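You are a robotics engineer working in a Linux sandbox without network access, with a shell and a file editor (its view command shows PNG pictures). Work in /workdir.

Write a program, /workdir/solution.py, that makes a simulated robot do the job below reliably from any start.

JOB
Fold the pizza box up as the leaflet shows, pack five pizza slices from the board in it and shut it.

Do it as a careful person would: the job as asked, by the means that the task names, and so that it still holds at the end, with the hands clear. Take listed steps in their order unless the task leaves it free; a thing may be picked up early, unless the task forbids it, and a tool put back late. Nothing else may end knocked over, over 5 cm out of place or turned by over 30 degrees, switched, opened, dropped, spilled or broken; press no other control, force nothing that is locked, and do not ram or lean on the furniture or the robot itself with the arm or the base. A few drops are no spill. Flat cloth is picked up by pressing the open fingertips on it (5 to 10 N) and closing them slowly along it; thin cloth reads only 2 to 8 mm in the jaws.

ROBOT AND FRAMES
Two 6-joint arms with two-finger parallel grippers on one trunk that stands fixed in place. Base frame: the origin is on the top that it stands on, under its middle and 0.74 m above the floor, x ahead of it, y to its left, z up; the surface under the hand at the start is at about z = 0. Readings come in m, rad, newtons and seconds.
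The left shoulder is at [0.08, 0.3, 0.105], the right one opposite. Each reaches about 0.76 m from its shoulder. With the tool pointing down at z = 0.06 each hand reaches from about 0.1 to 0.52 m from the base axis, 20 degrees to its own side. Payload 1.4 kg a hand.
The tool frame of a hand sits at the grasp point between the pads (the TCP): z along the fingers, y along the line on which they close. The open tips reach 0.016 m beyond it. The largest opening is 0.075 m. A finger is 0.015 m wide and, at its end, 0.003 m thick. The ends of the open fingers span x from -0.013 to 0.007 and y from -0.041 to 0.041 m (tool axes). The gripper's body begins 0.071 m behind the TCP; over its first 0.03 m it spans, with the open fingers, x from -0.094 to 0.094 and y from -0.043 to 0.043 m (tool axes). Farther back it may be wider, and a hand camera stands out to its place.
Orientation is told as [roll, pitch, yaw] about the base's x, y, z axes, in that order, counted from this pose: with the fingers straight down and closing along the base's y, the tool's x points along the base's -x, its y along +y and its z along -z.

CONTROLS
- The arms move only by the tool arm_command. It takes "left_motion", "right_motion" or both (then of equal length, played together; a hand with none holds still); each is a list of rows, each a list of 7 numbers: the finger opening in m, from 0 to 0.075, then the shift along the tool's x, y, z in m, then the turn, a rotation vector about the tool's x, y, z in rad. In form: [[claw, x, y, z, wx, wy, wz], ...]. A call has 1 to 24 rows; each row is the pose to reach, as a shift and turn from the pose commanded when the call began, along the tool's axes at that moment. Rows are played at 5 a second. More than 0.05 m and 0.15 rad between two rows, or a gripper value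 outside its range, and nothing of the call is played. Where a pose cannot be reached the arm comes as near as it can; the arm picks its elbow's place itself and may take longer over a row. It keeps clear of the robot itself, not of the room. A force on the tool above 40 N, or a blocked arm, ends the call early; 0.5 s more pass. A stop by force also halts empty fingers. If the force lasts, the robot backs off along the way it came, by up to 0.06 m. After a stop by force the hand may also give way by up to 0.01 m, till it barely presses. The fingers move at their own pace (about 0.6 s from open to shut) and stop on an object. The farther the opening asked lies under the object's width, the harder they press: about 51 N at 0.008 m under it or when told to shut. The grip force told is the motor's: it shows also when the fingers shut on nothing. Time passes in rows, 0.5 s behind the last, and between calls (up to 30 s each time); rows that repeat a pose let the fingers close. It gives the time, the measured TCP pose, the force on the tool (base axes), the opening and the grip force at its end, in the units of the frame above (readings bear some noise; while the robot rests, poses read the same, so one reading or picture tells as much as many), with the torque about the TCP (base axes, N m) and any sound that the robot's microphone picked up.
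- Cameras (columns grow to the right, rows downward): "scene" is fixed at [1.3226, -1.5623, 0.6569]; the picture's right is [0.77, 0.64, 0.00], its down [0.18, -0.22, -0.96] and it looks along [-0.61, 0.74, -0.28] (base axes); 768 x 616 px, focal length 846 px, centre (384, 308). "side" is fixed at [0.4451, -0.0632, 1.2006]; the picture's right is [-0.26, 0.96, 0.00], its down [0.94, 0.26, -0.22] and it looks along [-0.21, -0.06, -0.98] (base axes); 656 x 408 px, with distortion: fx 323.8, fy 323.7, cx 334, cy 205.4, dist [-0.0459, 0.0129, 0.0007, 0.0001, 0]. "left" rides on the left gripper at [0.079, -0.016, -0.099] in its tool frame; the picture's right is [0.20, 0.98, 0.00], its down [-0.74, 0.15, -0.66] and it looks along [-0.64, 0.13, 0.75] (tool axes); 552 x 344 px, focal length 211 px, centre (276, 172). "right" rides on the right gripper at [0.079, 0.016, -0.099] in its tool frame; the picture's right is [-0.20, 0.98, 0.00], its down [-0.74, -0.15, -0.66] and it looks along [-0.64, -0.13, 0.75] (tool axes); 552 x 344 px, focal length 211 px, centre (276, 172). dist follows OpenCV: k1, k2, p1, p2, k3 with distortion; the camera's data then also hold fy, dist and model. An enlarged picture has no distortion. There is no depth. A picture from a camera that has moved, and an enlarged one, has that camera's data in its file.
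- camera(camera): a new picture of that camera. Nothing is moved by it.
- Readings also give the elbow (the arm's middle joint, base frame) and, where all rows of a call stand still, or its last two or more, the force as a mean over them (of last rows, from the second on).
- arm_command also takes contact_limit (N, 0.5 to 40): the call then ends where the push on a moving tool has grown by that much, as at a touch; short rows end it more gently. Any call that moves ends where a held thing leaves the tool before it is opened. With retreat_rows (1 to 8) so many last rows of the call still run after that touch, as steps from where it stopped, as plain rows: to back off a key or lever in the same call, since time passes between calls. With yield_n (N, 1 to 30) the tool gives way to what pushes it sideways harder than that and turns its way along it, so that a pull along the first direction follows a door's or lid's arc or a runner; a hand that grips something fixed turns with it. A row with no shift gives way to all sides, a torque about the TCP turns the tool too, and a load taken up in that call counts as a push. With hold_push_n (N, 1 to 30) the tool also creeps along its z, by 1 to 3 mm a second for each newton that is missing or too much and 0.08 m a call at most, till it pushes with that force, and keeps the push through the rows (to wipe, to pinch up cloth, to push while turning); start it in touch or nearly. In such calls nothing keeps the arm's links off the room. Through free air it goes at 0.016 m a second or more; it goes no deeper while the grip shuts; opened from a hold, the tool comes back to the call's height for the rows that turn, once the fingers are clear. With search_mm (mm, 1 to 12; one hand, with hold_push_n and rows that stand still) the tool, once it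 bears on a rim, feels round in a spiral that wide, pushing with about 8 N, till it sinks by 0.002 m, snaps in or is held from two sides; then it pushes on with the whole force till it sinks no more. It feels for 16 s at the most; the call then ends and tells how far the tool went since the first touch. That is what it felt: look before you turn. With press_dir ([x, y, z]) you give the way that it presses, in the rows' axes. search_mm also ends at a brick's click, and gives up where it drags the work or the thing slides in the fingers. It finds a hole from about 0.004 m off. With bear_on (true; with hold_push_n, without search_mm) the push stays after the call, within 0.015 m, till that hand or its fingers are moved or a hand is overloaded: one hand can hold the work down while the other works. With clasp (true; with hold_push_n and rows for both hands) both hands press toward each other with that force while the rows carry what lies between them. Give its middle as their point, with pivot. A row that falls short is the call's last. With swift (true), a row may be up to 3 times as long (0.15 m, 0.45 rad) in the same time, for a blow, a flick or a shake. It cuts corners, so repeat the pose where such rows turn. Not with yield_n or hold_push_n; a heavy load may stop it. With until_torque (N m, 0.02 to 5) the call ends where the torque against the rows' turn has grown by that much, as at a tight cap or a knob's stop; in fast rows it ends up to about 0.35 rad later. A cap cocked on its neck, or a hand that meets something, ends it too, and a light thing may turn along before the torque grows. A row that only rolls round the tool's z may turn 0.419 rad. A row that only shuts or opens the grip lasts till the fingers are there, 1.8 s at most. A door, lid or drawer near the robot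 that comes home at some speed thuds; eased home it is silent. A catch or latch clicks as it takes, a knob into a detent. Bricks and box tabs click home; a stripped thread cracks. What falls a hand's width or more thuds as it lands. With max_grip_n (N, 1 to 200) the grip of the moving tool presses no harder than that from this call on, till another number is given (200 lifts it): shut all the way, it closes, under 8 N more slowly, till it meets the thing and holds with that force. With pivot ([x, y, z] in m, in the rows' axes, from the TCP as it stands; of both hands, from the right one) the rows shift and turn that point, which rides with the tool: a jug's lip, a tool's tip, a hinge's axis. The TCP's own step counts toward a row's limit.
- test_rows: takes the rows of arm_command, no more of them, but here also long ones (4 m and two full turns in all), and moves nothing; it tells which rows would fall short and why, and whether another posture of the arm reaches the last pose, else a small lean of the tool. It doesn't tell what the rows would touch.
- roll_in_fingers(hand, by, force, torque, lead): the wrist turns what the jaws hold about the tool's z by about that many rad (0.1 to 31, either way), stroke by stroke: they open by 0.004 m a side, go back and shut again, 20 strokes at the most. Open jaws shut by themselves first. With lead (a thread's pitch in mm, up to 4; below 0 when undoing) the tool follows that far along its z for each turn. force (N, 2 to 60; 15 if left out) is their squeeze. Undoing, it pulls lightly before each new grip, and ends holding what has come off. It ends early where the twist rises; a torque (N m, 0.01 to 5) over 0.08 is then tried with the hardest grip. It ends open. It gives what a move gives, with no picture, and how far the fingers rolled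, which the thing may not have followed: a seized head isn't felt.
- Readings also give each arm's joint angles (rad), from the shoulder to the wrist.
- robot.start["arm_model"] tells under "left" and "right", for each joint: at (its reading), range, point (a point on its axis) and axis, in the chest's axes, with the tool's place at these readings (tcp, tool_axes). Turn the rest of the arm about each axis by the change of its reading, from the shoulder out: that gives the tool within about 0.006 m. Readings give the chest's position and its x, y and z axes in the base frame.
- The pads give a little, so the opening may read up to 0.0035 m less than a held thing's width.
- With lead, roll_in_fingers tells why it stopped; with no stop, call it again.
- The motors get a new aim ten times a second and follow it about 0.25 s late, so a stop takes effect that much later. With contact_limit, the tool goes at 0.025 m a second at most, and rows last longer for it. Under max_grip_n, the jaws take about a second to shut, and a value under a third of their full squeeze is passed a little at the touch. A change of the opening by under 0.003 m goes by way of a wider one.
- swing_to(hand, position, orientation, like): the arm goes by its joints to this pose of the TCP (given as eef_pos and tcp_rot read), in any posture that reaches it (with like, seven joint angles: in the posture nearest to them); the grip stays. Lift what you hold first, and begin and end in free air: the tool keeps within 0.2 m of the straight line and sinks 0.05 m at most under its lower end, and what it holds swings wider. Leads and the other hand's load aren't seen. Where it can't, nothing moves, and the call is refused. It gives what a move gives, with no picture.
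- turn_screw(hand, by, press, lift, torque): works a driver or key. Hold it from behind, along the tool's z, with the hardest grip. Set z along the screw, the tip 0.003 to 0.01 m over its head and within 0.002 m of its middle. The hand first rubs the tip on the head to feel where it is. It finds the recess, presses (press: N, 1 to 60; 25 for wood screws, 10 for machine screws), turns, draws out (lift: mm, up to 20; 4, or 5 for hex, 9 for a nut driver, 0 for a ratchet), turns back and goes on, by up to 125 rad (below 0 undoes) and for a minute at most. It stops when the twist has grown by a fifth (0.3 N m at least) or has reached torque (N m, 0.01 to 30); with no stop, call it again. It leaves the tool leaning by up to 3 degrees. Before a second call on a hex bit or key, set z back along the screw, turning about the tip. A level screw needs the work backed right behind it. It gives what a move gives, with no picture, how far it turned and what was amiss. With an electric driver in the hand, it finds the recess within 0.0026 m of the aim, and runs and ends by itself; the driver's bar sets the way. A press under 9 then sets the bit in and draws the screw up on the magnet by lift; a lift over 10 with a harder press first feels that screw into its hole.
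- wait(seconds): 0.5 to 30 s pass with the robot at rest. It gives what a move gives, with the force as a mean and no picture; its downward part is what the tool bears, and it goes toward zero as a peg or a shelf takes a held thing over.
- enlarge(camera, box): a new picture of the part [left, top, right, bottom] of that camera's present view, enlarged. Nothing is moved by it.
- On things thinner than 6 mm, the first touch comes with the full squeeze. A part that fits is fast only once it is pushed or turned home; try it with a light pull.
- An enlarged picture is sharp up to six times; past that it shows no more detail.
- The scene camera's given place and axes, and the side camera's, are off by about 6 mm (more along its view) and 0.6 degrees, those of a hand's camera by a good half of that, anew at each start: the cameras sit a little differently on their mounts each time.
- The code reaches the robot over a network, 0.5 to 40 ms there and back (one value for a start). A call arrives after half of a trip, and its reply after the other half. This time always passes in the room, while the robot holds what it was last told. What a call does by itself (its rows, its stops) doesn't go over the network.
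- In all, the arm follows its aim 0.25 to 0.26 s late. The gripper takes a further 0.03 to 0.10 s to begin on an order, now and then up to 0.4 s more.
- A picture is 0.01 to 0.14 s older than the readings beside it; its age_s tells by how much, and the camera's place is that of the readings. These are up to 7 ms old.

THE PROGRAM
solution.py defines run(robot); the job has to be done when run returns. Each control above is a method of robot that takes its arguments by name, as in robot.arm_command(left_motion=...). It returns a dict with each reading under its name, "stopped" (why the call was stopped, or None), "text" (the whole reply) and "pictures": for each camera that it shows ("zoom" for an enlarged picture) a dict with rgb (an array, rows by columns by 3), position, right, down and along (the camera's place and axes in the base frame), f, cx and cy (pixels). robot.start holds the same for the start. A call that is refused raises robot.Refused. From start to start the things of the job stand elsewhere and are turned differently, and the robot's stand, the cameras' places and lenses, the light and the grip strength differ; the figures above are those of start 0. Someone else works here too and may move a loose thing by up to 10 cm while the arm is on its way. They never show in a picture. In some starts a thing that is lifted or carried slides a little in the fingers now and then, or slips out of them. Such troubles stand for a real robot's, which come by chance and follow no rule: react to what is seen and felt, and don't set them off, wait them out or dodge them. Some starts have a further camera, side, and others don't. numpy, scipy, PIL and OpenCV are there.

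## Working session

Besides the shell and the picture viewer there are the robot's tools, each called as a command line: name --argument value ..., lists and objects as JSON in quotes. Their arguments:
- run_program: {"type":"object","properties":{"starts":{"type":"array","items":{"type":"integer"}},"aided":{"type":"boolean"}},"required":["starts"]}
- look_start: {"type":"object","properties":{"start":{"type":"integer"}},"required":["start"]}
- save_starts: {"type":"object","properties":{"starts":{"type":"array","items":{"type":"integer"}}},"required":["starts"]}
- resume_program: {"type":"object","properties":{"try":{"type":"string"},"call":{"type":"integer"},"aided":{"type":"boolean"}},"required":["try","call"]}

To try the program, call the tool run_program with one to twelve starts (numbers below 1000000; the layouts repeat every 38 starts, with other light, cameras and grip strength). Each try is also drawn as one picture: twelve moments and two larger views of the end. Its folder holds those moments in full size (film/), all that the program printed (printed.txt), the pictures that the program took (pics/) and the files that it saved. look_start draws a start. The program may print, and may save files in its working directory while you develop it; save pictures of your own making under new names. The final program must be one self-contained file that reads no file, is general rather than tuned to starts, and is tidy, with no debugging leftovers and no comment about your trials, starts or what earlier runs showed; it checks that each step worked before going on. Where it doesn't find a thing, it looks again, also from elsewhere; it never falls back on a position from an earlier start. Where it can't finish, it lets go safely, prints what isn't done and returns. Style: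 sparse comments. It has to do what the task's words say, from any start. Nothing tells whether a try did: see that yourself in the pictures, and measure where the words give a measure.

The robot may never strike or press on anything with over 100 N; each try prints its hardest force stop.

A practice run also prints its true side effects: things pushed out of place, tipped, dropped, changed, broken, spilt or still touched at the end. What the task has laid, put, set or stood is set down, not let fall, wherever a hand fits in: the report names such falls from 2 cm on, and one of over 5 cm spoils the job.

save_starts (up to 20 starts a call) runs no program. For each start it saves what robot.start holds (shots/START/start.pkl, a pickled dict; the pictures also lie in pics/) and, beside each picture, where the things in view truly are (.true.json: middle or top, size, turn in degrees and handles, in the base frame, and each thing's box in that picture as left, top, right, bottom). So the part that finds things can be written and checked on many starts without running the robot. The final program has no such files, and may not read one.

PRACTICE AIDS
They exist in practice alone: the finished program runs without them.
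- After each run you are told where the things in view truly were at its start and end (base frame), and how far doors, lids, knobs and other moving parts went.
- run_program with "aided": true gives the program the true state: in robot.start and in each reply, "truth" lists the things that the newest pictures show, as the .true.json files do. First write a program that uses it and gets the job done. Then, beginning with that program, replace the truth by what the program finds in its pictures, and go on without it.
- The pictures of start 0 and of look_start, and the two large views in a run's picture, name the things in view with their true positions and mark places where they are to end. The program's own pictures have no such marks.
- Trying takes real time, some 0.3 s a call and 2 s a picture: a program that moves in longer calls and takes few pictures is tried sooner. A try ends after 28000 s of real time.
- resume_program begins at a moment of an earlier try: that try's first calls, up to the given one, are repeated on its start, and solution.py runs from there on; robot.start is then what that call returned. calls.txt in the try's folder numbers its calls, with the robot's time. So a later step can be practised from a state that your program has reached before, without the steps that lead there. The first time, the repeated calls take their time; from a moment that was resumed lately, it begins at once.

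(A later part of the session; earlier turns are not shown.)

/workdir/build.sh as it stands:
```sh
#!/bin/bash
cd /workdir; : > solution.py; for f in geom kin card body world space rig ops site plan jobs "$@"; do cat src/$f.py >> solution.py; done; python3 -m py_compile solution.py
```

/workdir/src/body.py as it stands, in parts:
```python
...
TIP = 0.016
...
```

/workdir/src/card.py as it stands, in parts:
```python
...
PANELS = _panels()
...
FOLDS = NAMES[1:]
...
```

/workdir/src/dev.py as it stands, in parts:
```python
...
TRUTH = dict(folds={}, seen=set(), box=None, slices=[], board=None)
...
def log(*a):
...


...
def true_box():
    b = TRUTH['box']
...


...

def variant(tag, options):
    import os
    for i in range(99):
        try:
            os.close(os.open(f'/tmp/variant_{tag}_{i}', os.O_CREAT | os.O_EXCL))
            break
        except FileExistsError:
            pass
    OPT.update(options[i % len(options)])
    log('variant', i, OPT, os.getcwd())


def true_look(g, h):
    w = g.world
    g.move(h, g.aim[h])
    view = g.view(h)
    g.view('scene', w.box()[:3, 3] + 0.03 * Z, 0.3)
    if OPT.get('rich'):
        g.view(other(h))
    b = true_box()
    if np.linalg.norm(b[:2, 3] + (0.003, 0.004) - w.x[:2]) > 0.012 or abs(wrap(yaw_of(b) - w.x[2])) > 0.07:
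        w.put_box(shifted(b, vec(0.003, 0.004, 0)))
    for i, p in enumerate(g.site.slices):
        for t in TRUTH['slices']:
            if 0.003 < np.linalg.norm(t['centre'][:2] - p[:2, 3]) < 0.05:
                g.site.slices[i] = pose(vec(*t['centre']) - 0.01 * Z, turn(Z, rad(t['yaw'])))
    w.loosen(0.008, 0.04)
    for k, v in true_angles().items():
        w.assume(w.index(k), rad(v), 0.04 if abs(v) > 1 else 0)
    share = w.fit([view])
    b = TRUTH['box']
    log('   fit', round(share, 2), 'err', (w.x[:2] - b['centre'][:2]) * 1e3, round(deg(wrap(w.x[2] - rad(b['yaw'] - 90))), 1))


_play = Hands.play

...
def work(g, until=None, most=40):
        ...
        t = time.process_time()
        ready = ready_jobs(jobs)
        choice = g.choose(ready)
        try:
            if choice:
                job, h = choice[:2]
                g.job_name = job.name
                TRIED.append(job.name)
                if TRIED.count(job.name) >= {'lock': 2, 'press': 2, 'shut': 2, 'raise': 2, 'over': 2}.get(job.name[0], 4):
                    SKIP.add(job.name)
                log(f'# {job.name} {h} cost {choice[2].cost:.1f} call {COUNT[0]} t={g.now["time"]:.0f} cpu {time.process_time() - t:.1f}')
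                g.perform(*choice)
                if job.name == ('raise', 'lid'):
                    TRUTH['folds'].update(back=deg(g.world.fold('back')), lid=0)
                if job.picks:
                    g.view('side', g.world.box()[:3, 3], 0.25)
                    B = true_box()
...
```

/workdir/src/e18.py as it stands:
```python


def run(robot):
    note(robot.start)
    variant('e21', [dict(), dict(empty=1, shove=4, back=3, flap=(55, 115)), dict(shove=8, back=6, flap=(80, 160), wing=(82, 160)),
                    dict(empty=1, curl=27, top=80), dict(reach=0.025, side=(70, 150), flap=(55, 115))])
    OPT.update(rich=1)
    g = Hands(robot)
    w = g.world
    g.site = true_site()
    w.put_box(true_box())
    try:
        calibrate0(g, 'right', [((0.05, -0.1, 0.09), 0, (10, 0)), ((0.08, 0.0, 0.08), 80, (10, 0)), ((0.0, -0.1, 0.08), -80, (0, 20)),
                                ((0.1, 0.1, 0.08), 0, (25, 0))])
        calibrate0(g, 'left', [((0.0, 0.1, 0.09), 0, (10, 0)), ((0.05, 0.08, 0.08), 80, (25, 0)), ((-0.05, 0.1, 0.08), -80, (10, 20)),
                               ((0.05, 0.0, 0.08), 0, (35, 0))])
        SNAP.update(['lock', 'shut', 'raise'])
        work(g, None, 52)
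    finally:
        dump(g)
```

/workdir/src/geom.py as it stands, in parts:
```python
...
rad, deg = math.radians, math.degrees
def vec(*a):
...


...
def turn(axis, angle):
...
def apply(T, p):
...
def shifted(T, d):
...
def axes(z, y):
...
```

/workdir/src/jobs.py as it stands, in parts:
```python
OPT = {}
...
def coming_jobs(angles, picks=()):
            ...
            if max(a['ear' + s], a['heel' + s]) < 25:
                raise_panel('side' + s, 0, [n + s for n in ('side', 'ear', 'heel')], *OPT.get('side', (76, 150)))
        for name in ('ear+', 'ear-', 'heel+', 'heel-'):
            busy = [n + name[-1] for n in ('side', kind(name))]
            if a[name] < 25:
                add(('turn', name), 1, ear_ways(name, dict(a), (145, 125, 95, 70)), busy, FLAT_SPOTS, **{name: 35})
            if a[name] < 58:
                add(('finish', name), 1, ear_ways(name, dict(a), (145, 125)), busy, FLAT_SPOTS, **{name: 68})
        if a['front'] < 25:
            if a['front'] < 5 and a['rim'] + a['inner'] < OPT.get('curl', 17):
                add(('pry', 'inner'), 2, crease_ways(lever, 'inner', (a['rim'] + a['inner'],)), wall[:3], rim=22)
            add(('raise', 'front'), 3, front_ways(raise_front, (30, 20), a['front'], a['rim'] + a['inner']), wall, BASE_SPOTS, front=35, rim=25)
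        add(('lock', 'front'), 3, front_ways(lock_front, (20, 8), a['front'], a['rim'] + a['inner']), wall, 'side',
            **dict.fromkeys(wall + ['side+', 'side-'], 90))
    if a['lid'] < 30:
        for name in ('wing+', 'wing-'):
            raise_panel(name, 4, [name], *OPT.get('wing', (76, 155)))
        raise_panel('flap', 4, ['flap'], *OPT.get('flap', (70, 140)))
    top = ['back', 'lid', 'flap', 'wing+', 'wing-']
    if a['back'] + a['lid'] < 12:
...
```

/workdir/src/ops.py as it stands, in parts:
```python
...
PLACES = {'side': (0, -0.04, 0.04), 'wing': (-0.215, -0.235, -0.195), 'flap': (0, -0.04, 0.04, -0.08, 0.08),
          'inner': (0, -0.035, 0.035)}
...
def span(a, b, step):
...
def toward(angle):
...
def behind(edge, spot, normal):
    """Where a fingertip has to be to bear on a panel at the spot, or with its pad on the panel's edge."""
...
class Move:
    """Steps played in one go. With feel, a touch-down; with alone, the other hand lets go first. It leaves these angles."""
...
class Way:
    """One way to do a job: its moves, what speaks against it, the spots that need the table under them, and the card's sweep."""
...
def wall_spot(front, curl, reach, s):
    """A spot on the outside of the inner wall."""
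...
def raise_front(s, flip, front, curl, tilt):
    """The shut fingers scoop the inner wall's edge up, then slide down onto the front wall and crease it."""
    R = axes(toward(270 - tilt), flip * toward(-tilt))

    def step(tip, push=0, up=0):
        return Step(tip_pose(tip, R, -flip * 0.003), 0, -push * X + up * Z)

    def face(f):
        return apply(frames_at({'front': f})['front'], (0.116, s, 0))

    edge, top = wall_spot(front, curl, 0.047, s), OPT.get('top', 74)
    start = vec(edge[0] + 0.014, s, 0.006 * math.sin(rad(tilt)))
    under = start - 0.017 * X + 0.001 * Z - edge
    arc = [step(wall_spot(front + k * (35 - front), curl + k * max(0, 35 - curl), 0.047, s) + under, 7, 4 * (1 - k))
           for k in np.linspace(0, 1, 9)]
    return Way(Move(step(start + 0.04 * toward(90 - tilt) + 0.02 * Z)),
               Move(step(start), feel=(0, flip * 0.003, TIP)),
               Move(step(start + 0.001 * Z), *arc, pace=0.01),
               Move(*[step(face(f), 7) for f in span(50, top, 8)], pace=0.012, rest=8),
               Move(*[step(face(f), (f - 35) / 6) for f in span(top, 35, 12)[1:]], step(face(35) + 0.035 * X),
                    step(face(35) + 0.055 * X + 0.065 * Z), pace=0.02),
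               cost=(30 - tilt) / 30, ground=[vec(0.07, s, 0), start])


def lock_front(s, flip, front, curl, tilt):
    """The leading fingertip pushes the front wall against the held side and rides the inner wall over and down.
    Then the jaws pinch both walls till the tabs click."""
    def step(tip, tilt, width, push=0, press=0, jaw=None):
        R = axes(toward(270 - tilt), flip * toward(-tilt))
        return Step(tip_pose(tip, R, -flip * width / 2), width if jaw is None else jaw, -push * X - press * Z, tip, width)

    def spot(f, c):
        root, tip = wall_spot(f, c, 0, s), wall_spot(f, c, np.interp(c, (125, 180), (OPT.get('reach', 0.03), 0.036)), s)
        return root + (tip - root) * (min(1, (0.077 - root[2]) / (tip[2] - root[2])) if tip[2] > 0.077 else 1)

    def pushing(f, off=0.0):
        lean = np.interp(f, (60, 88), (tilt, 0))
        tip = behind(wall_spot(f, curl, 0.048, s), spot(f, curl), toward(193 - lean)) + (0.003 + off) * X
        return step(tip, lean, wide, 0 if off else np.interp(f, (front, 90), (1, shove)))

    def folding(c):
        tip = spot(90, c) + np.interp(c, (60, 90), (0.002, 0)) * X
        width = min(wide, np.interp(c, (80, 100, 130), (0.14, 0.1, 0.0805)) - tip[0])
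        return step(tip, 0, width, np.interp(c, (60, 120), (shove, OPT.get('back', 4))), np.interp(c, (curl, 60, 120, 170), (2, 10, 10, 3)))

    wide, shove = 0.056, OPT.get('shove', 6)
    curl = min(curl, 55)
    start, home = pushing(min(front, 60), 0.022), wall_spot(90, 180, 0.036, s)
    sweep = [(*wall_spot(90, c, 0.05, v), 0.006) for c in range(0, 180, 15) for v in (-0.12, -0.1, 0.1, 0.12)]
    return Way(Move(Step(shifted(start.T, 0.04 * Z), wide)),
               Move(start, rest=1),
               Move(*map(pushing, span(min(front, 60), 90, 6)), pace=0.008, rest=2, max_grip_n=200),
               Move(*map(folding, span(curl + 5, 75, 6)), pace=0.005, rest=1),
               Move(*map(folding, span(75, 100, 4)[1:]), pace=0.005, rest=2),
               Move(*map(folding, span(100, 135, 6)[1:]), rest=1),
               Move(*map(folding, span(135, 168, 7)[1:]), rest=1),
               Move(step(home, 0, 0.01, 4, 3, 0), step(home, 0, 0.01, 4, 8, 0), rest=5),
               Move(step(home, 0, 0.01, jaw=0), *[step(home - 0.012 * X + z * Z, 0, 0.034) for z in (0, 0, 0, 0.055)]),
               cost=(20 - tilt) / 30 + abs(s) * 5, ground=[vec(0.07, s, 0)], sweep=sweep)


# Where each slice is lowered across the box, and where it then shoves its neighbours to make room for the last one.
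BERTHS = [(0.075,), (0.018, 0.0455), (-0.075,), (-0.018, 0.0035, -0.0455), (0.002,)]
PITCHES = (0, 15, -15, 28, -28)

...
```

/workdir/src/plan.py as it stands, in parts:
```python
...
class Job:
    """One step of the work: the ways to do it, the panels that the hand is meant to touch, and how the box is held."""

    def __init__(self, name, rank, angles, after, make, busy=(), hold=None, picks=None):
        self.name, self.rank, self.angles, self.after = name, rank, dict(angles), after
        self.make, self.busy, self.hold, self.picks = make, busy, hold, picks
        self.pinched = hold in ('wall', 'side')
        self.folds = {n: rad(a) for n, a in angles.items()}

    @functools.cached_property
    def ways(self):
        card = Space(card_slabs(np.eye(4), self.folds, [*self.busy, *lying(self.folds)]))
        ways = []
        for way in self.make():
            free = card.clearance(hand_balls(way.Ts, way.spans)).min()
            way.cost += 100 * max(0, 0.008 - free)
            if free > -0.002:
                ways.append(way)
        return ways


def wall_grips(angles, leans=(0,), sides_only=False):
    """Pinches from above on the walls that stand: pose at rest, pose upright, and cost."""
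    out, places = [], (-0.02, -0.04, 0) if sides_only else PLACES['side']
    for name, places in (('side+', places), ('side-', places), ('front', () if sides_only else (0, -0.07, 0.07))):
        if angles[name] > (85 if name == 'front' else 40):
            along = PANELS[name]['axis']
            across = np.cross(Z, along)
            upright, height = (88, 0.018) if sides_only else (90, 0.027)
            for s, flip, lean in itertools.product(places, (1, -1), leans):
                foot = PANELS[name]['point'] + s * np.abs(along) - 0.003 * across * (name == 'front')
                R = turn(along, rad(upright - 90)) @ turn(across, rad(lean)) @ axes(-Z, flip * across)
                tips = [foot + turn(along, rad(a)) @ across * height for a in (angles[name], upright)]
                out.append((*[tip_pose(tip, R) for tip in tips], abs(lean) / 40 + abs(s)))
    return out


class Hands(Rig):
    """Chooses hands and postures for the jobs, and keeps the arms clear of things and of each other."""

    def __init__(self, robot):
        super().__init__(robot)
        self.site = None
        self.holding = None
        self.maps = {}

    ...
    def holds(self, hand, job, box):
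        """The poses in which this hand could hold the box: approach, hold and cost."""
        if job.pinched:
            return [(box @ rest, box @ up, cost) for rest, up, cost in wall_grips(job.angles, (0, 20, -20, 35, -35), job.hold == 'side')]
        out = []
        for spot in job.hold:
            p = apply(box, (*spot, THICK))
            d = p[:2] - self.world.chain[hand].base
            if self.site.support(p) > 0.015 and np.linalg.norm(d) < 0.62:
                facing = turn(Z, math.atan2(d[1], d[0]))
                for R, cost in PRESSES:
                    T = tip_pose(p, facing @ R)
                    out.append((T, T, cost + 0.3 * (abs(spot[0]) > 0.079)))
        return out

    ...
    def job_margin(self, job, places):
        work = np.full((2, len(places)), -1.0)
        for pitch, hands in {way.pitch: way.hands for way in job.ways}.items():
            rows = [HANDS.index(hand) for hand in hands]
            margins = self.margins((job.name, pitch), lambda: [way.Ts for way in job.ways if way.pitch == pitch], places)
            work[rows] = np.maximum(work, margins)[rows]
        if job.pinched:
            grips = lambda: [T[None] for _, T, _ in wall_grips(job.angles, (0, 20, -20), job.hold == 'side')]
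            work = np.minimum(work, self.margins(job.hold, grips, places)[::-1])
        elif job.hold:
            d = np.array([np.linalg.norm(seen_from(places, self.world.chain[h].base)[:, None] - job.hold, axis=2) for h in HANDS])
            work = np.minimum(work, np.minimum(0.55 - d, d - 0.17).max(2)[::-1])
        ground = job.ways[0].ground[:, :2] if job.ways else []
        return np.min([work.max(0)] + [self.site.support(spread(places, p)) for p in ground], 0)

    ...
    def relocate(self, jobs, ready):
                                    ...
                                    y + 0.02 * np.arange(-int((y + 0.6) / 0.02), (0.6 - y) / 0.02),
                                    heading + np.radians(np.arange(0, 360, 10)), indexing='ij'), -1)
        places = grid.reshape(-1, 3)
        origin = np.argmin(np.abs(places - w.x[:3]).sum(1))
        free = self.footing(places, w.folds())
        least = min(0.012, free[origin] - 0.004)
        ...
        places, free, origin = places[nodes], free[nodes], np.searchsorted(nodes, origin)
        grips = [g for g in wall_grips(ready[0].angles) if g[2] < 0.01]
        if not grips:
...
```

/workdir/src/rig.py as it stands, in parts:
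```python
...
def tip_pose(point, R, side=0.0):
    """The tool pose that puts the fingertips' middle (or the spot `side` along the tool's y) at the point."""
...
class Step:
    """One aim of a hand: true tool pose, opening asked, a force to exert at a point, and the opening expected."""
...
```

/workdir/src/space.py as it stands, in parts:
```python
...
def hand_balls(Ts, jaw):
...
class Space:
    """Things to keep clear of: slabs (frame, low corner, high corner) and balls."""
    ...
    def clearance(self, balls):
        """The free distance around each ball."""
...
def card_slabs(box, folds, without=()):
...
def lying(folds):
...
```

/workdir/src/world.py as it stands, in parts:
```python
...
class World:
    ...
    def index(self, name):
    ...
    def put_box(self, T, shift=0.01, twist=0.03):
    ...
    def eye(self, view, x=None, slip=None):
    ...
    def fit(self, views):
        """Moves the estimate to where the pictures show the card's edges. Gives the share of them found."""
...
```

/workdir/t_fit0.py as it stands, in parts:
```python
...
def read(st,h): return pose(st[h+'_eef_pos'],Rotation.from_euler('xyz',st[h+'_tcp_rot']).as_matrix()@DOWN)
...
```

```bash
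cd /workdir && cat src/world.py src/kin.py
```

```text
def nudge(x):
    return pose(x[:3], turn(x[3:6], 1.0))


def read_pose(reply, hand):
    return pose(reply[hand + '_eef_pos'], Rotation.from_euler('xyz', reply[hand + '_tcp_rot']).as_matrix() @ DOWN)


def read_joints(reply, hand):
    return np.array(reply[hand + '_joint angles'])[[0, 1, 3, 4, 5, 6]]


def weight_torques(chain, q):
    F = chain.frames(q)
    p = [apply(T, a) for T, a in zip(F, chain.point)]
    tool = F[-1] @ chain.home
    loads = [(1, 1.3, (p[1] + p[2]) / 2), (2, 0.9, (p[2] + p[3]) / 2), (3, 0.45, p[4]),
             (4, 0.4, apply(tool, (-0.044, 0, -0.16))), (5, 0.6, apply(tool, (-0.035, 0, -0.085)))]
    tau = np.zeros(6)
    for j in range(1, 6):
        arm = sum(m * (c - p[j]) for link, m, c in loads if link >= j)
        a = F[j][:3, :3] @ chain.axis[j]
        tau[j] = 9.81 * (arm[0] * a[1] - arm[1] * a[0])
    return tau


class View:
    """One picture, with the robot's readings at that time."""

    def __init__(self, camera, picture, reply):
        self.camera, self.reply = camera, reply
        self.rgb = picture['rgb']
        self.f, self.centre = picture['f'], vec(picture['cx'], picture['cy']) - 0.5
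        if 'dist' in picture:
            K = np.array([[self.f, 0, self.centre[0]], [0, picture.get('fy', self.f), self.centre[1]], [0, 0, 1]])
            K2 = K.copy()
            K2[1, 1] = self.f
            self.rgb = cv2.undistort(self.rgb, K, np.array(picture['dist'], float), None, K2)
        u, _, vt = np.linalg.svd(np.column_stack([picture['right'], picture['down'], picture['along']]))
        self.told = pose(picture['position'], u @ vt)
        self.log = np.log(self.rgb.astype(np.float32) + 12)
        self.gray = self.log.mean(2)
        self.size = vec(*self.gray.shape[::-1])
        self.slip = np.zeros(6)
        self.hidden = None

    def project(self, eye, points):
        q = (points - eye[:3, 3]) @ eye[:3, :3]
        return q[..., :2] / np.maximum(q[..., 2:], 1e-3) * self.f + self.centre, q[..., 2]

    def within(self, uv, margin=0):
        return ((uv > margin) & (uv < self.size - 1 - margin)).all(-1)

    def sample(self, image, uv, outside=np.nan):
        uv = np.clip(uv, -1e4, 1e4).astype(np.float32)
        return cv2.remap(image, uv[..., 0], uv[..., 1], cv2.INTER_LINEAR, borderValue=(outside,) * 4)


class World:
    """A running estimate of the box's place and folds, and of the errors of the arms and cameras."""

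    ARM = [0.005] * 3 + [0.015] * 3 + [0.015] * 3 + [0.05] * 3 + [0.002, 0.003, 0.006, 0.004] + [0.004] * 2
    LENS = [0.003] * 3 + [0.005] * 3
    FIXED = [0.01] * 3 + [0.012] * 3
    SLIP = vec(0.0005, 0.0005, 0.0005, 0.002, 0.002, 0.002)

    def __init__(self, start):
        self.chain = {h: Chain(start, h) for h in HANDS}
        parts = {'box': [0.0] * 6, 'folds': [0.0] * len(FOLDS), 'scene': self.FIXED, 'side': self.FIXED}
        for h in HANDS:
            parts[h + ' arm'], parts[h] = self.ARM, self.LENS
        ends = np.cumsum([len(p) for p in parts.values()])
        self.part = {k: np.arange(e - len(p), e) for (k, p), e in zip(parts.items(), ends)}
        self.x = np.zeros(ends[-1])
        self.P = np.diag(np.concatenate(list(parts.values())) ** 2)

    def box(self, x=None):
        b = (self.x if x is None else x)[self.part['box']]
        return flat_pose(b[0], b[1], b[2]) @ nudge([0, 0, b[3], b[4], b[5], 0])

    def folds(self, x=None):
        return dict(zip(FOLDS, (self.x if x is None else x)[self.part['folds']]))

    def fold(self, name):
        return self.x[self.index(name)]

    def index(self, name):
        return self.part['folds'][FOLDS.index(name)]

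    def assume(self, i, value, spread):
        self.x[i] = value
        self.P[i, :] = self.P[:, i] = 0
        self.P[i, i] = np.square(spread)

    def put_box(self, T, shift=0.01, twist=0.03):
        self.assume(self.part['box'], [T[0, 3], T[1, 3], yaw_of(T), 0, 0, 0], [shift, shift, twist, 0, 0, 0])

    def loosen(self, shift, twist):
        i = self.part['box'][:3]
        self.P[i, i] += np.square([shift, shift, twist])

    def joint_error(self, hand, tau, x):
        e = x[self.part[hand + ' arm']]
        d = e[6:12].copy()
        d[1:5] += e[12:16] * (tau[1:5] - (6, 3.5, 0, 0))
        d[3:5] += e[16:18] * np.tanh(tau[3:5] / 0.05)
        return d

    def tool(self, hand, reply, x=None, tau=None):
        """Where the tool truly is at these readings."""
        x = self.x if x is None else x
        chain, q = self.chain[hand], read_joints(reply, hand)
        tau = weight_torques(chain, q) if tau is None else tau
        true = nudge(x[self.part[hand + ' arm']]) @ chain.forward(q + self.joint_error(hand, tau, x))
        return true @ inv(chain.forward(q)) @ read_pose(reply, hand)

    def felt(self, hand, reply, spot, height, spread):
        """Takes in that this spot of the tool bears on something of known height."""
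        z = apply(self.tool(hand, reply), spot)[2]
        J = np.zeros(len(self.x))
        for i in self.part[hand + ' arm']:
            x = self.x.copy()
            x[i] += 1e-5
            J[i] = (apply(self.tool(hand, reply, x), spot)[2] - z) / 1e-5
        gain = self.P @ J / (J @ self.P @ J + spread ** 2)
        self.x = self.x + gain * (height - z)
        self.P = self.P - np.outer(gain, J @ self.P)

    def motor_joints(self, hand, Ts):
        """The joint readings at which the tool truly is at these poses."""
        chain = self.chain[hand]
        q = chain.joints(inv(nudge(self.x[self.part[hand + ' arm']])) @ np.asarray(Ts))[0]
        return np.array([a - self.joint_error(hand, weight_torques(chain, a), self.x) for a in q])

    def reach(self, hand, Ts):
        """The posture at each of these true poses, and the room that the arm has there."""
        error = self.joint_error(hand, vec(0, 6, 3.5, 0, 0, 0), self.x)
        q, room = self.chain[hand].joints(Ts, error)
        return q + error, room

    def eye(self, view, x=None, slip=None):
        x = self.x if x is None else x
        slip = view.slip if slip is None else slip
        error = nudge(x[self.part[view.camera]])
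        if view.camera not in HANDS:
            return view.told @ error @ nudge(slip * 0.2)
        mount = inv(read_pose(view.reply, view.camera)) @ view.told
        return self.tool(view.camera, view.reply, x) @ nudge(slip) @ mount @ error

    def robot_mask(self, view):
        eye = self.eye(view)
        hulls = [capsule_hull(*c) for c in POST]
        for h in HANDS:
            tool = self.tool(h, view.reply)
            pieces = finger_pieces(view.reply[h + '_width']) + [RAIL]
            capsules = arm_capsules(self.chain[h], read_joints(view.reply, h))
            if h == view.camera:
                capsules = capsules[:3]
            else:
                pieces += [MOTOR, MOUNT]
            hulls += [apply(tool, p) for p in pieces] + [capsule_hull(*c) for c in capsules]
        mask = np.zeros(view.gray.shape, np.uint8)
        for points in hulls:
            depth = (points - eye[:3, 3]) @ eye[:3, 2] - 0.02
            front, behind = np.nonzero(depth > 0)[0], np.nonzero(depth <= 0)[0]
            if not len(front):
                continue
            cuts = [points[i] + (points[j] - points[i]) * depth[i] / (depth[i] - depth[j]) for i in front for j in behind]
            uv = view.project(eye, np.array(list(points[front]) + cuts))[0]
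            cv2.fillConvexPoly(mask, cv2.convexHull(np.clip(uv, -2e4, 2e4).astype(np.int32)), 1)
        return cv2.dilate(mask, np.ones((7, 7), np.uint8)).astype(np.float32)

    def frames(self, x=None):
        box = self.box(x)
        return np.array([box @ T for T in panel_frames(self.folds(x)).values()])

    def marks(self, view, x=None):
        """The edge points that this view should show."""
        x = self.x if x is None else x
        eye, frames = self.eye(view, x), self.frames(x)
        local = np.einsum('pji,pj->pi', frames[:, :3, :3], eye[:3, 3] - frames[:, :3, 3])
        seen_from = local[MARK_PANEL]
        upper = seen_from[:, 2] > THICK / 2
        place = np.column_stack([MARK_XY, np.where(upper, THICK, 0.0)])
        ray = seen_from - place
        length = np.linalg.norm(ray, axis=1)
        R = frames[MARK_PANEL, :3, :3]
        points = np.einsum('nij,nj->ni', R, place) + frames[MARK_PANEL, :3, 3]
        angle = np.abs(x[self.part['folds']])[MARK_FOLD]
        crease = MARK_FOLD >= 0
        ridge = crease & (angle < 0.2)
        keep = ~crease | (ridge & upper & (MARK_PANEL == MARK_FOLD + 1)) | (crease & ~upper & (angle > 0.9))
        keep &= np.abs(ray[:, 2]) > 0.1 * length
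        uv, depth = view.project(eye, points)
        keep &= (depth > 0.03) & view.within(uv, -20)
        index = np.nonzero(keep)[0]
        clear = np.ones(len(index), bool)
        for i, name in enumerate(NAMES):
            p = (points[index] - frames[i, :3, 3]) @ frames[i, :3, :3]
            a, b = p[:, 2] - THICK / 2, local[i, 2] - THICK / 2
            through = np.nonzero((a * b < 0) & (MARK_PANEL[index] != i))[0]
            s = (a[through] / (a[through] - b))[:, None]
            clear[through[inside(PANELS[name]['outline'], p[through, :2] * (1 - s) + local[i, :2] * s)]] = False
        index = index[clear]
        out = np.einsum('nij,nj->ni', R[index, :, :2], MARK_NORMAL[index])
        along = view.project(eye, points[index] + 0.001 * np.cross(R[index, :, 2], out))[0] - uv[index]
        across = view.project(eye, points[index] + 0.001 * out)[0] - uv[index]
        scale = np.linalg.norm(along, axis=1) + 1e-9
        normal = along[:, ::-1] * (1, -1) / scale[:, None]
        width = (across * normal).sum(1)
        band = (ray[index, :2] * MARK_NORMAL[index]).sum(1) / length[index] * THICK * view.f / depth[index]
        return dict(index=index, place=place[index], uv=uv[index], normal=normal * np.sign(width)[:, None], width=np.abs(width),
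                    weight=np.minimum(1, scale), ridge=ridge[index], cut=~crease[index], band=band)

    def evidence(self, view, m, reach):
        """How much each place across each mark looks like that edge, in half pixels; and where it can't be seen."""
        if view.hidden is None:
            view.hidden = self.robot_mask(view)
        pad = 24
        steps = np.arange(-2 * reach - pad, 2 * reach + pad + 1) / 2
        line = m['uv'][:, None] + m['normal'][:, None] * steps[:, None]
        along = m['normal'][:, None, ::-1] * (1, -1)
        profile = np.mean([view.sample(view.gray, line + k * along) for k in (-2, 0, 2)], 0)
        blind = ndimage.maximum_filter1d(np.isnan(profile) | (view.sample(view.hidden, line, 1) > 0), 7)
        profile = np.nan_to_num(profile, nan=4.0)
        slope = 2 * ndimage.gaussian_filter1d(profile, 1.5, order=1)
        rising = np.where(m['cut'] & (m['band'] > 1), 0.0, np.where(m['cut'], 0.6, 0.8))[:, None]
        strength = np.maximum(np.tanh(-slope / 0.09), rising * np.tanh(slope / 0.09)) ** 2
        peak = np.abs(slope)
        for sigma, rows in ((2.5, m['width'] < 0.9), (4.5, (m['width'] >= 0.9) & (m['width'] < 1.6)), (7.0, m['width'] >= 1.6)):
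            rows = rows & m['ridge']
            dip = ndimage.gaussian_filter1d(profile[rows] - profile[rows].mean(1, keepdims=True), sigma, order=2) * sigma ** 2
            even = np.abs(ndimage.gaussian_filter1d(profile[rows], sigma, order=1) * sigma) < 0.04
            strength[rows] = 0.5 * np.tanh(np.maximum(dip, 0) / 0.02) ** 2 * (dip < 0.07) * even
            peak[rows] = dip
        strength *= (peak >= np.roll(peak, 1, 1)) & (peak > np.roll(peak, -1, 1)) & ~blind
        return strength[:, pad:-pad], blind[:, pad:-pad]

    def slopes(self, view, m):
        """How far each mark moves across its edge per unit of each unknown, and of the view's own slip."""
        def pixels(frames, eye):
            T = frames[MARK_PANEL[m['index']]]
            points = np.einsum('nij,nj->ni', T[:, :3, :3], m['place']) + T[:, :3, 3]
            return (view.project(eye, points)[0] * m['normal']).sum(1)

        frames, eye = self.frames(), self.eye(view)
        now = pixels(frames, eye)
        J = np.zeros((len(now), len(self.x) + 6))
        shape = np.r_[self.part['box'], self.part['folds']]
        for i in np.r_[shape, self.part[view.camera], self.part.get(view.camera + ' arm', [])].astype(int):
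            if self.P[i, i] > 0:
                x = self.x.copy()
                x[i] += 1e-5
                J[:, i] = ((pixels(self.frames(x), eye) if i in shape else pixels(frames, self.eye(view, x))) - now) / 1e-5
        for i, d in enumerate(np.eye(6)):
            J[:, len(self.x) + i] = (pixels(frames, self.eye(view, slip=view.slip + 1e-5 * d)) - now) / 1e-5
        return J

    def fit(self, views):
        """Moves the estimate to where the pictures show the card's edges. Gives the share of them found."""
        n, x0 = len(self.x), self.x.copy()
        value, basis = np.linalg.eigh(self.P)
        root = linalg.block_diag((basis * np.sqrt(np.maximum(value, 0)))[:, value > 1e-14], *[np.diag(self.SLIP)] * len(views))
        z = np.zeros(root.shape[1])
        rng = np.random.default_rng(0)
        for stage, most in enumerate((70, 12, 5)):
            sets = [(k, v, m) for k, v in enumerate(views) for m in [self.marks(v)] if len(m['index']) > 5]
            if not sets:
                self.x = x0
                return 0.0
            rows = []
            for k, v, m in sets:
                J = self.slopes(v, m)
                rows.append(J[:, :n] @ root[:n] + J[:, n:] @ root[n + 6 * k:n + 6 * k + 6])
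            A = np.vstack(rows)
            spread = np.percentile(np.linalg.norm(A, axis=1), 90)
            reach = int(np.clip(3 * spread, 5, most))
            strength, blind = (np.vstack(a) for a in zip(*[self.evidence(v, m, reach) for _, v, m in sets]))
            weight = np.concatenate([m['weight'] for _, _, m in sets])
            u, s, vt = np.linalg.svd(A, full_matrices=False)
            vt = vt[s > 0.05]
            tries = 1 if stage == 2 else int(np.clip(2 * reach, 8, 120))
            start = rng.normal(size=(tries, len(vt))) * min(0.9, reach / spread / 3)
            start[0] = 0
            step, H, found, at = self.climb(A @ vt.T, strength, weight, reach, vt @ z, start)
            z = z + vt.T @ step
            self.x = x0 + root[:n] @ z
            for k, v in enumerate(views):
                v.slip = root[n + 6 * k:n + 6 * k + 6] @ z
        weight = weight * ~blind[np.arange(len(at)), at] * np.concatenate([m['cut'] for _, _, m in sets])
        share = (weight * found).sum() / (weight.sum() + 5)
        if share < 0.3:
            self.x = x0
            for v in views:
                v.slip = np.zeros(6)
        else:
            gain = root[:n] @ vt.T
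            self.P = self.P - gain @ (np.eye(len(H)) - np.linalg.inv(H)) @ gain.T
        return share

    @staticmethod
    def climb(A, strength, weight, reach, z, steps):
        places = np.arange(-2 * reach, 2 * reach + 1) / 2
        rows = np.arange(len(A))
        for blur in np.geomspace(max(1.2, reach / 5), 0.9 if reach < 8 else 1.5, 4):
            kernel = np.exp(-0.5 * (np.arange(-int(6 * blur), int(6 * blur) + 1) / 2 / blur) ** 2)
            mass = ndimage.correlate1d(strength, kernel, mode='constant')
            moment = ndimage.correlate1d(strength * places, kernel, mode='constant')
            for _ in range(4):
                at = np.clip(np.round(2 * (steps @ A.T + reach)).astype(int), 0, len(places) - 1)
                a = mass[rows, at]
                pull = weight * a / (a + 0.15) * 0.25 / blur ** 2
                H = (A.T * pull[:, None].astype(np.float32)) @ A + np.eye(A.shape[1])
                steps = np.linalg.solve(H, ((pull * moment[rows, at] / (a + 1e-9)) @ A - z)[..., None])[..., 0]
            score = 0.5 * (weight * np.minimum(a, 1)).sum(1) - 0.5 * ((z + steps) ** 2).sum(1)
            order = np.argsort(-score)[:max(3, len(steps) // 2)]
            steps = steps[order]
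        best = order[0]
        return steps[0], H[best], np.minimum(a[best], 1), at[best]


# The gripper as boxes in the tool's axes: fingers, rail, motor and camera.
GRIPPER = np.array([((-50, -45, -54), (7, 45, 16)), ((-94, -47, -75), (7, 47, -54)), ((-94, -33, -200), (-12, 33, -75)),
                    ((-12, -28, -122), (98, 28, -88))]) / 1000


class Chain:
    """Closed-form kinematics of one arm, measured off the robot's own arm model."""

    def __init__(self, start, hand):
        m = start['arm_model'][hand]
        chest = vec(*start['chest position'])
        use = [0, 1, 3, 4, 5, 6]
        self.at = np.array(m['at'])[use]
        self.range = np.array(m['range'])[use]
        self.point = np.array(m['point'])[use] + chest
        self.axis = np.array([unit(vec(*a)) for a in np.array(m['axis'])[use]])
        u, _, vt = np.linalg.svd(np.array(m['tool_axes']).T)
        self.home = pose(chest + m['tcp'], u @ vt)
        self.twist = np.zeros((6, 4, 4))
        self.twist[:, :3, :3] = np.cross(np.eye(3), self.axis[:, None])
        self.twist[:, :3, 3] = np.cross(self.point, self.axis)
        self.base = self.point[0, :2]
        self.sign = np.sign([self.axis[0, 2], 1, 1, 1, 1, 1])
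        out = np.cross(self.axis[1], Z)
        self.yaw0 = math.atan2(out[1], out[0]) - self.sign[0] * self.at[0]
        n = np.cross(self.axis[4], self.axis[5])
        s = np.linalg.solve(np.column_stack([self.axis[4], -self.axis[5], n]), self.point[5] - self.point[4])
        wrist = self.point[4] + s[0] * self.axis[4]
        self.wrist = apply(inv(self.home), wrist)
        plane = [complex(p[2], (p[:2] - self.base) @ out[:2]) for p in (*self.point[1:4], wrist)]
        self.shoulder = plane[0]
        self.links = np.diff(plane)
        self.rest = turn(Z, -self.yaw0 - self.sign[0] * self.at[0])
        self.tilt_axis = self.rest @ self.axis[4]
        self.roll_axis = self.rest @ self.axis[5]

    def frames(self, q):
        """How each link has moved from the model's posture; for one posture or a stack of them."""
        d = (np.asarray(q) - self.at)[..., None, None]
        T = np.eye(4) + np.sin(d) * self.twist + (1 - np.cos(d)) * (self.twist @ self.twist)
        return list(itertools.accumulate(np.moveaxis(T, -3, 0), np.matmul))

    def forward(self, q):
        return self.frames(q)[-1] @ self.home

    def jacobian(self, q):
        F = self.frames(q)
        axis = np.array([T[:3, :3] @ a for T, a in zip(F, self.axis)])
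        point = np.array([apply(T, p) for T, p in zip(F, self.point)])
        return np.hstack([np.cross(axis, (F[-1] @ self.home)[:3, 3] - point), axis]).T

    def joints(self, Ts, error=0.0):
        """Joint readings for a stack of tool poses, and how far each pose is from the arm's limits (rad)."""
        Ts = np.asarray(Ts)
        R = Ts[:, :3, :3]
        w = Ts[:, :3, 3] + R @ self.wrist
        d = w[:, :2] - self.base
        yaw = np.arctan2(d[:, 1], d[:, 0])
        out = np.column_stack([np.cos(yaw), np.sin(yaw), 0 * yaw])
        side = np.cross(Z, out)
        z = R[:, :, 2]
        lean = np.arcsin(np.clip((z * side).sum(1), -1, 1))
        pitch = np.arctan2((z * out).sum(1), z[:, 2]) % (2 * math.pi)
        z0 = self.rest @ self.home[:3, 2]
        swing = pitch - math.atan2(z0[0], z0[2]) % (2 * math.pi)
        a, b, c = self.links
        reach = w[:, 2] + 1j * np.hypot(*d.T) - c * np.exp(1j * swing) - self.shoulder
        cos = (np.abs(reach) ** 2 - abs(a) ** 2 - abs(b) ** 2) / (2 * abs(a) * abs(b))
        bend = np.arccos(np.clip(cos, -1, 1))
        d3 = bend - np.angle(b / a)
        d2 = np.angle(reach / (a + b * np.exp(1j * d3)))
        q = np.empty((len(Ts), 6))
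        q[:, 0] = self.sign[0] * wrap(yaw - self.yaw0)
        q[:, 1] = self.at[1] + d2
        q[:, 2] = self.at[2] + d3
        q[:, 3] = self.at[3] + wrap(swing - d2 - d3)
        q[:, 4] = self.at[4] + np.sign(self.tilt_axis[0]) * (lean - math.asin(z0[1]))
        x = np.cross(side, z)
        x /= np.maximum(np.linalg.norm(x, axis=1, keepdims=True), 1e-9)
        roll = np.arctan2((np.cross(x, R[:, :, 0]) * z).sum(1), (x * R[:, :, 0]).sum(1))
        x0, h0 = unit(np.cross(Y, z0)), self.rest @ self.home[:3, 0]
        roll -= math.atan2(np.cross(x0, h0) @ z0, x0 @ h0)
        q[:, 5] = self.at[5] + np.sign(self.roll_axis @ z0) * wrap(roll)
        q -= error
        room = np.minimum(q - self.range[:, 0], self.range[:, 1] - q).min(1)
        room = np.minimum(room, np.where(cos < 1, bend - 0.25, -0.25 - (cos - 1)))
        close = np.nonzero((np.hypot(*d.T) < 0.27) & (room > 0))[0]
        for share, radius in ((0, 0.062), (0.25, 0.041), (0.5, 0.041)):
            spot = self.shoulder + share * a * np.exp(1j * d2[close, None])
            spot = np.r_[self.base, 0] + spot.imag * out[close] + spot.real * Z - Ts[close, :3, 3]
            spot = np.einsum('nji,nj->ni', R[close], spot)[:, None]
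            apart = np.linalg.norm(np.maximum(np.maximum(GRIPPER[:, 0] - spot, spot - GRIPPER[:, 1]), 0), axis=2).min(1)
            room[close] = np.minimum(room[close], 10 * (apart - radius))
        return q, room
```

```bash
cd /workdir && cp src/ops.py old/ops_037.py && python3 - <<'E'
s=open('src/ops.py').read()
a=s.index("def lock_front"); b=s.index("# Where each slice is lowered")
s=s[:a]+'''def lock_front(s, flip, front, curl, tilt):
    """The leading fingertip pushes the front wall against the held side and rides the inner wall over and down.
    Then the jaws pinch both walls and work the tabs over the floor till they click."""
    def step(tip, tilt, width, push=0, press=0, jaw=None, twist=0):
        R = turn(X, rad(twist)) @ axes(toward(270 - tilt), flip * toward(-tilt))
        return Step(tip_pose(tip, R, -flip * width / 2), width if jaw is None else jaw, -push * X - press * Z, tip, width)

    def spot(f, c):
        root, tip = wall_spot(f, c, 0, s), wall_spot(f, c, np.interp(c, (100, 135), (0.03, OPT.get('reach', 0.04))), s)
        return root + (tip - root) * (min(1, (0.077 - root[2]) / (tip[2] - root[2])) if tip[2] > 0.077 else 1)

    def pushing(f, off=0.0):
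        lean = np.interp(f, (60, 88), (tilt, 0))
        tip = behind(wall_spot(f, curl, 0.048, s), spot(f, curl), toward(193 - lean)) + (0.003 + off) * X
        return step(tip, lean, wide, 0 if off else np.interp(f, (front, 90), (1, shove)))

    def folding(c):
        tip, lean = spot(90, c) + np.interp(c, (60, 90), (0.002, 0)) * X, np.interp(c, (110, 150), (0, -OPT.get('lean', 5)))
        width = min(wide, np.interp(c, (80, 100, 130), (0.06, 0.02, 0)) + (vec(0.0805, s, 0.052) - tip) @ toward(-lean))
        return step(tip, lean, width, np.interp(c, (60, 120), (shove, 3)), np.interp(c, (curl, 60, 120, 160), (2, 10, 10, 4)))

    def pinch(lean=0, twist=0, press=0):
        return step(home, lean, 0.01, 2, press, 0, twist)

    wide, shove = 0.056, OPT.get('shove', 5)
    front, curl = min(front - 12, 55), min(curl, 55)
    start, home = pushing(front, 0.022), spot(90, 180)
    sweep = [(*wall_spot(90, c, 0.05, v), 0.006) for c in range(0, 180, 15) for v in (-0.12, -0.1, 0.1, 0.12)]
    tricks = dict(t=Move(*[pinch(0, t) for t in (8, 8, -8, -8, 8, 8, -8, -8, 0)], rest=1),
                  r=Move(*[pinch(a) for a in (-15, -15, 5, 5, -15, -15, 5, 5, 0)], rest=1),
                  u=Move(*[pinch(press=p) for p in (-15, -15, 0, -15, -15, 0)], rest=1),
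                  d=Move(pinch(press=12), rest=3))
    return Way(Move(Step(shifted(start.T, 0.04 * Z), wide)),
               Move(start, rest=1),
               Move(*map(pushing, span(front, 90, 6)), pace=0.008, rest=2, max_grip_n=200),
               Move(*map(folding, span(curl + 5, 75, 6)), pace=0.005, rest=1),
               Move(*map(folding, span(75, 100, 4)[1:]), pace=0.005, rest=2),
               Move(*map(folding, span(100, 135, 6)[1:]), rest=1),
               Move(*map(folding, span(135, 160, 7)[1:]), rest=1),
               Move(pinch(-OPT.get('lean', 5)), rest=5),
               *[tricks[k] for k in OPT.get('tricks', 'trud')],
               Move(pinch(), *[step(home - 0.012 * X + z * Z, 0, 0.034) for z in (0, 0, 0, 0.06)]),
               cost=(20 - tilt) / 30 + abs(s) * 5, ground=[vec(0.07, s, 0)], sweep=sweep)


'''+s[b:]
s=s.replace("edge, top = wall_spot(front, curl, 0.047, s), OPT.get('top', 74)","edge, top = wall_spot(front, curl, 0.047, s), OPT.get('top', 86) if front < 10 else 66")
s=s.replace("0.047, s) + under, 7, 4 * (1 - k))","0.047, s) + under, OPT.get('scoop', 5), 4 * (1 - k))")
open('src/ops.py','w').write(s)

s=open('src/plan.py').read()
a=s.index("def wall_grips"); b=s.index("class Hands")
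s=s[:a]+'''def wall_grips(angles, leans=(0,), sides_only=False):
    """Pinches from above on the walls that stand: pose at rest, pose upright, and cost."""
    out, places = [], (0, 0.012, -0.015, -0.03) if sides_only else PLACES['side']
    folds = {name: rad(a) for name, a in angles.items()}
    for name, places in (('side+', places), ('side-', places), ('front', () if sides_only else (0, -0.07, 0.07))):
        if angles[name] > (85 if name == 'front' else 40):
            along = PANELS[name]['axis']
            across = np.cross(Z, along)
            pinched = ['front', 'rim', 'inner', 'ear+', 'ear-'] if name == 'front' else [name]
            others = Space(card_slabs(np.eye(4), folds, pinched + lying(folds)))
            upright, height = (88, 0.022) if sides_only else (90, 0.027)
            for s, flip, lean in itertools.product(places, (1, -1), leans):
                foot = PANELS[name]['point'] + s * np.abs(along) - 0.003 * across * (name == 'front')
                R = turn(along, rad(upright - 90)) @ turn(across, rad(lean)) @ axes(-Z, flip * across)
                Ts = np.array([tip_pose(foot + turn(along, rad(a)) @ across * height, R) for a in (angles[name], upright)])
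                free = others.clearance(hand_balls(Ts, 0.045)).min()
                if free > 0.005:
                    out.append((*Ts, abs(lean) / 40 + abs(s) + 50 * max(0, 0.012 - free)))
    return out


'''+s[b:]
s=s.replace("grips = [g for g in wall_grips(ready[0].angles) if g[2] < 0.01]","grips = [g for g in wall_grips(ready[0].angles) if g[2] < 0.03]")
s=s.replace("wall_grips(job.angles, (0, 20, -20, 35, -35), job.hold == 'side')]","job.grips]")
s=s.replace("grips = lambda: [T[None] for _, T, _ in wall_grips(job.angles, (0, 20, -20), job.hold == 'side')]","grips = lambda: [T[None] for _, T, cost in job.grips if cost < 0.7]")
s=s.replace('''    @functools.cached_property
    def ways(self):''','''    @functools.cached_property
    def grips(self):
        return wall_grips(self.angles, (0, 12, -12, 24, -24, 35, -35), self.hold == 'side')

    @functools.cached_property
    def ways(self):''')
open('src/plan.py','w').write(s)
s=open('src/jobs.py').read()
s=s.replace("if a['front'] < 25:","if a['front'] < 32:").replace("front=35, rim=25","front=38, rim=25")
open('src/jobs.py','w').write(s)
E
cat > t_grip.py <<'E'
for f in 'geom kin card body world space rig ops site plan jobs'.split():
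    exec(open(f'/workdir/src/{f}.py').read())
a=dict.fromkeys(FOLDS,0.0); a.update({'side+':74,'side-':68,'ear+':66,'ear-':65,'heel+':76,'heel-':76,'front':38,'rim':24})
way=lock_front(0.035,1,38,24,20)
av=Space(balls=way.sweep)
for r,u,c in wall_grips(a,(0,12,-12,24,-24,35,-35),True):
    if u[1,3]<0: print(np.round(apply(u,(0,0,TIP))*1e3), 'x',np.round(u[:3,0],2), round(c,2), round(av.clearance(hand_balls(u,0.003)).min()*1e3))
print(len(wall_grips(a)), [round(g[2],3) for g in wall_grips(a)])
for m in way.moves:
    st=m.steps[-1]; print(np.round(st.at*1e3), round(st.jaw*1e3), np.round(st.wrench[:3]), np.round(st.T[:3,2],2))
E
python3 t_grip.py
```

```text
[   0. -127.   23.] x [1. 0. 0.] 0.0 10
[   0. -127.   23.] x [ 0.98  0.01 -0.21] 0.3 -1
[   0. -127.   23.] x [ 0.91  0.01 -0.41] 0.75 -13
[   0. -127.   23.] x [-1.  0.  0.] 0.0 -14
[   0. -127.   23.] x [-0.98  0.01 -0.21] 0.3 -14
[   0. -127.   23.] x [-0.91  0.01 -0.41] 0.6 -4
[   0. -127.   23.] x [-0.82  0.02 -0.57] 0.88 6
[  12. -127.   23.] x [1. 0. 0.] 0.01 -1
[  12. -127.   23.] x [ 0.98  0.01 -0.21] 0.31 -7
[  12. -127.   23.] x [-1.  0.  0.] 0.01 -14
[  12. -127.   23.] x [-0.98  0.01 -0.21] 0.31 -13
[  12. -127.   23.] x [-0.91  0.01 -0.41] 0.61 -13
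[  12. -127.   23.] x [-0.82  0.02 -0.57] 0.89 -4
[ -15. -127.   23.] x [1. 0. 0.] 0.1 13
[ -15. -127.   23.] x [ 0.98  0.01 -0.21] 0.32 -6
[ -15. -127.   23.] x [ 0.91  0.01 -0.41] 0.61 -14
[ -15. -127.   23.] x [-1.  0.  0.] 0.01 -15
[ -15. -127.   23.] x [-0.98  0.01 -0.21] 0.32 -12
[ -15. -127.   23.] x [-0.98 -0.01  0.21] 0.53 -18
[ -15. -127.   23.] x [-0.91  0.01 -0.41] 0.61 6
[ -15. -127.   23.] x [-0.82  0.02 -0.57] 0.89 20
[ -30. -127.   23.] x [ 0.98  0.01 -0.21] 0.33 -5
[ -30. -127.   23.] x [ 0.91  0.01 -0.41] 0.63 -20
[ -30. -127.   23.] x [ 0.82  0.02 -0.57] 1.24 -21
[ -30. -127.   23.] x [-1.  0.  0.] 0.03 -13
[ -30. -127.   23.] x [-0.98  0.01 -0.21] 0.33 -3
[ -30. -127.   23.] x [-0.98 -0.01  0.21] 0.33 -15
[ -30. -127.   23.] x [-0.91  0.01 -0.41] 0.63 17
[ -30. -127.   23.] x [-0.82  0.02 -0.57] 0.91 34
10 [0.0, 0.0, 0.04, np.float64(0.206), 0.04, 0.0, 0.0, 0.04, 0.04, np.float64(0.33)]
[209.  35.  79.] 56 [0. 0. 0.] [-0.34  0.   -0.94]
[183.  35.  49.] 56 [0. 0. 0.] [-0.34  0.   -0.94]
[72. 35. 77.] 56 [-5. -0. -0.] [-0.  0. -1.]
[45. 35. 63.] 56 [ -4.  -0. -10.] [-0.  0. -1.]
[43. 35. 49.] 56 [ -4.  -0. -10.] [-0.  0. -1.]
[43. 35. 25.] 39 [-3. -0. -8.] [ 0.05  0.   -1.  ]
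[57. 35. 14.] 26 [-3. -0. -4.] [ 0.09  0.   -1.  ]
[71. 35. 11.] 0 [-2. -0. -0.] [ 0.09  0.   -1.  ]
[71. 35. 11.] 0 [-2. -0. -0.] [-0.  0. -1.]
[71. 35. 11.] 0 [-2. -0. -0.] [-0.  0. -1.]
[71. 35. 11.] 0 [-2. -0. -0.] [-0.  0. -1.]
[71. 35. 11.] 0 [ -2.  -0. -12.] [-0.  0. -1.]
[59. 35. 71.] 34 [0. 0. 0.] [-0.  0. -1.]
```

```bash
cd /workdir && python3 - <<'E'
s=open('src/e18.py').read()
a=s.index("    variant("); b=s.index("    OPT.update(rich")
s=s[:a]+"""    variant('e22', [dict(tricks='trud'), dict(empty=1, tricks='rtud', lean=10, flap=(55, 115)), dict(tricks='urtd', lean=0, flap=(80, 160), wing=(82, 160)),
                    dict(empty=1, tricks='rutd', reach=0.043, scoop=4)])
"""+s[b:]
s=s.replace("OPT.update(rich=1)","OPT.update(rich=0)")
open('src/e18.py','w').write(s)
s=open('src/dev.py').read()
s=s.replace("{'lock': 2,","{'lock': 3,").replace("'raise': 2,","'raise': 3,")
s=s.replace("""    share = w.fit([view])
    b = TRUTH['box']
""","""    share = w.fit([view])
    b = TRUTH['box']
    if np.linalg.norm(w.x[:2] - b['centre'][:2] - (0.003, 0.004)) > 0.007:
        log('   BAD FIT', (w.x[:2] - b['centre'][:2]) * 1e3)
        w.put_box(shifted(true_box(), vec(0.003, 0.004, 0)))
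""")
open('src/dev.py','w').write(s)
E
./build.sh dbg dev e18
```

```text
(no output)
```

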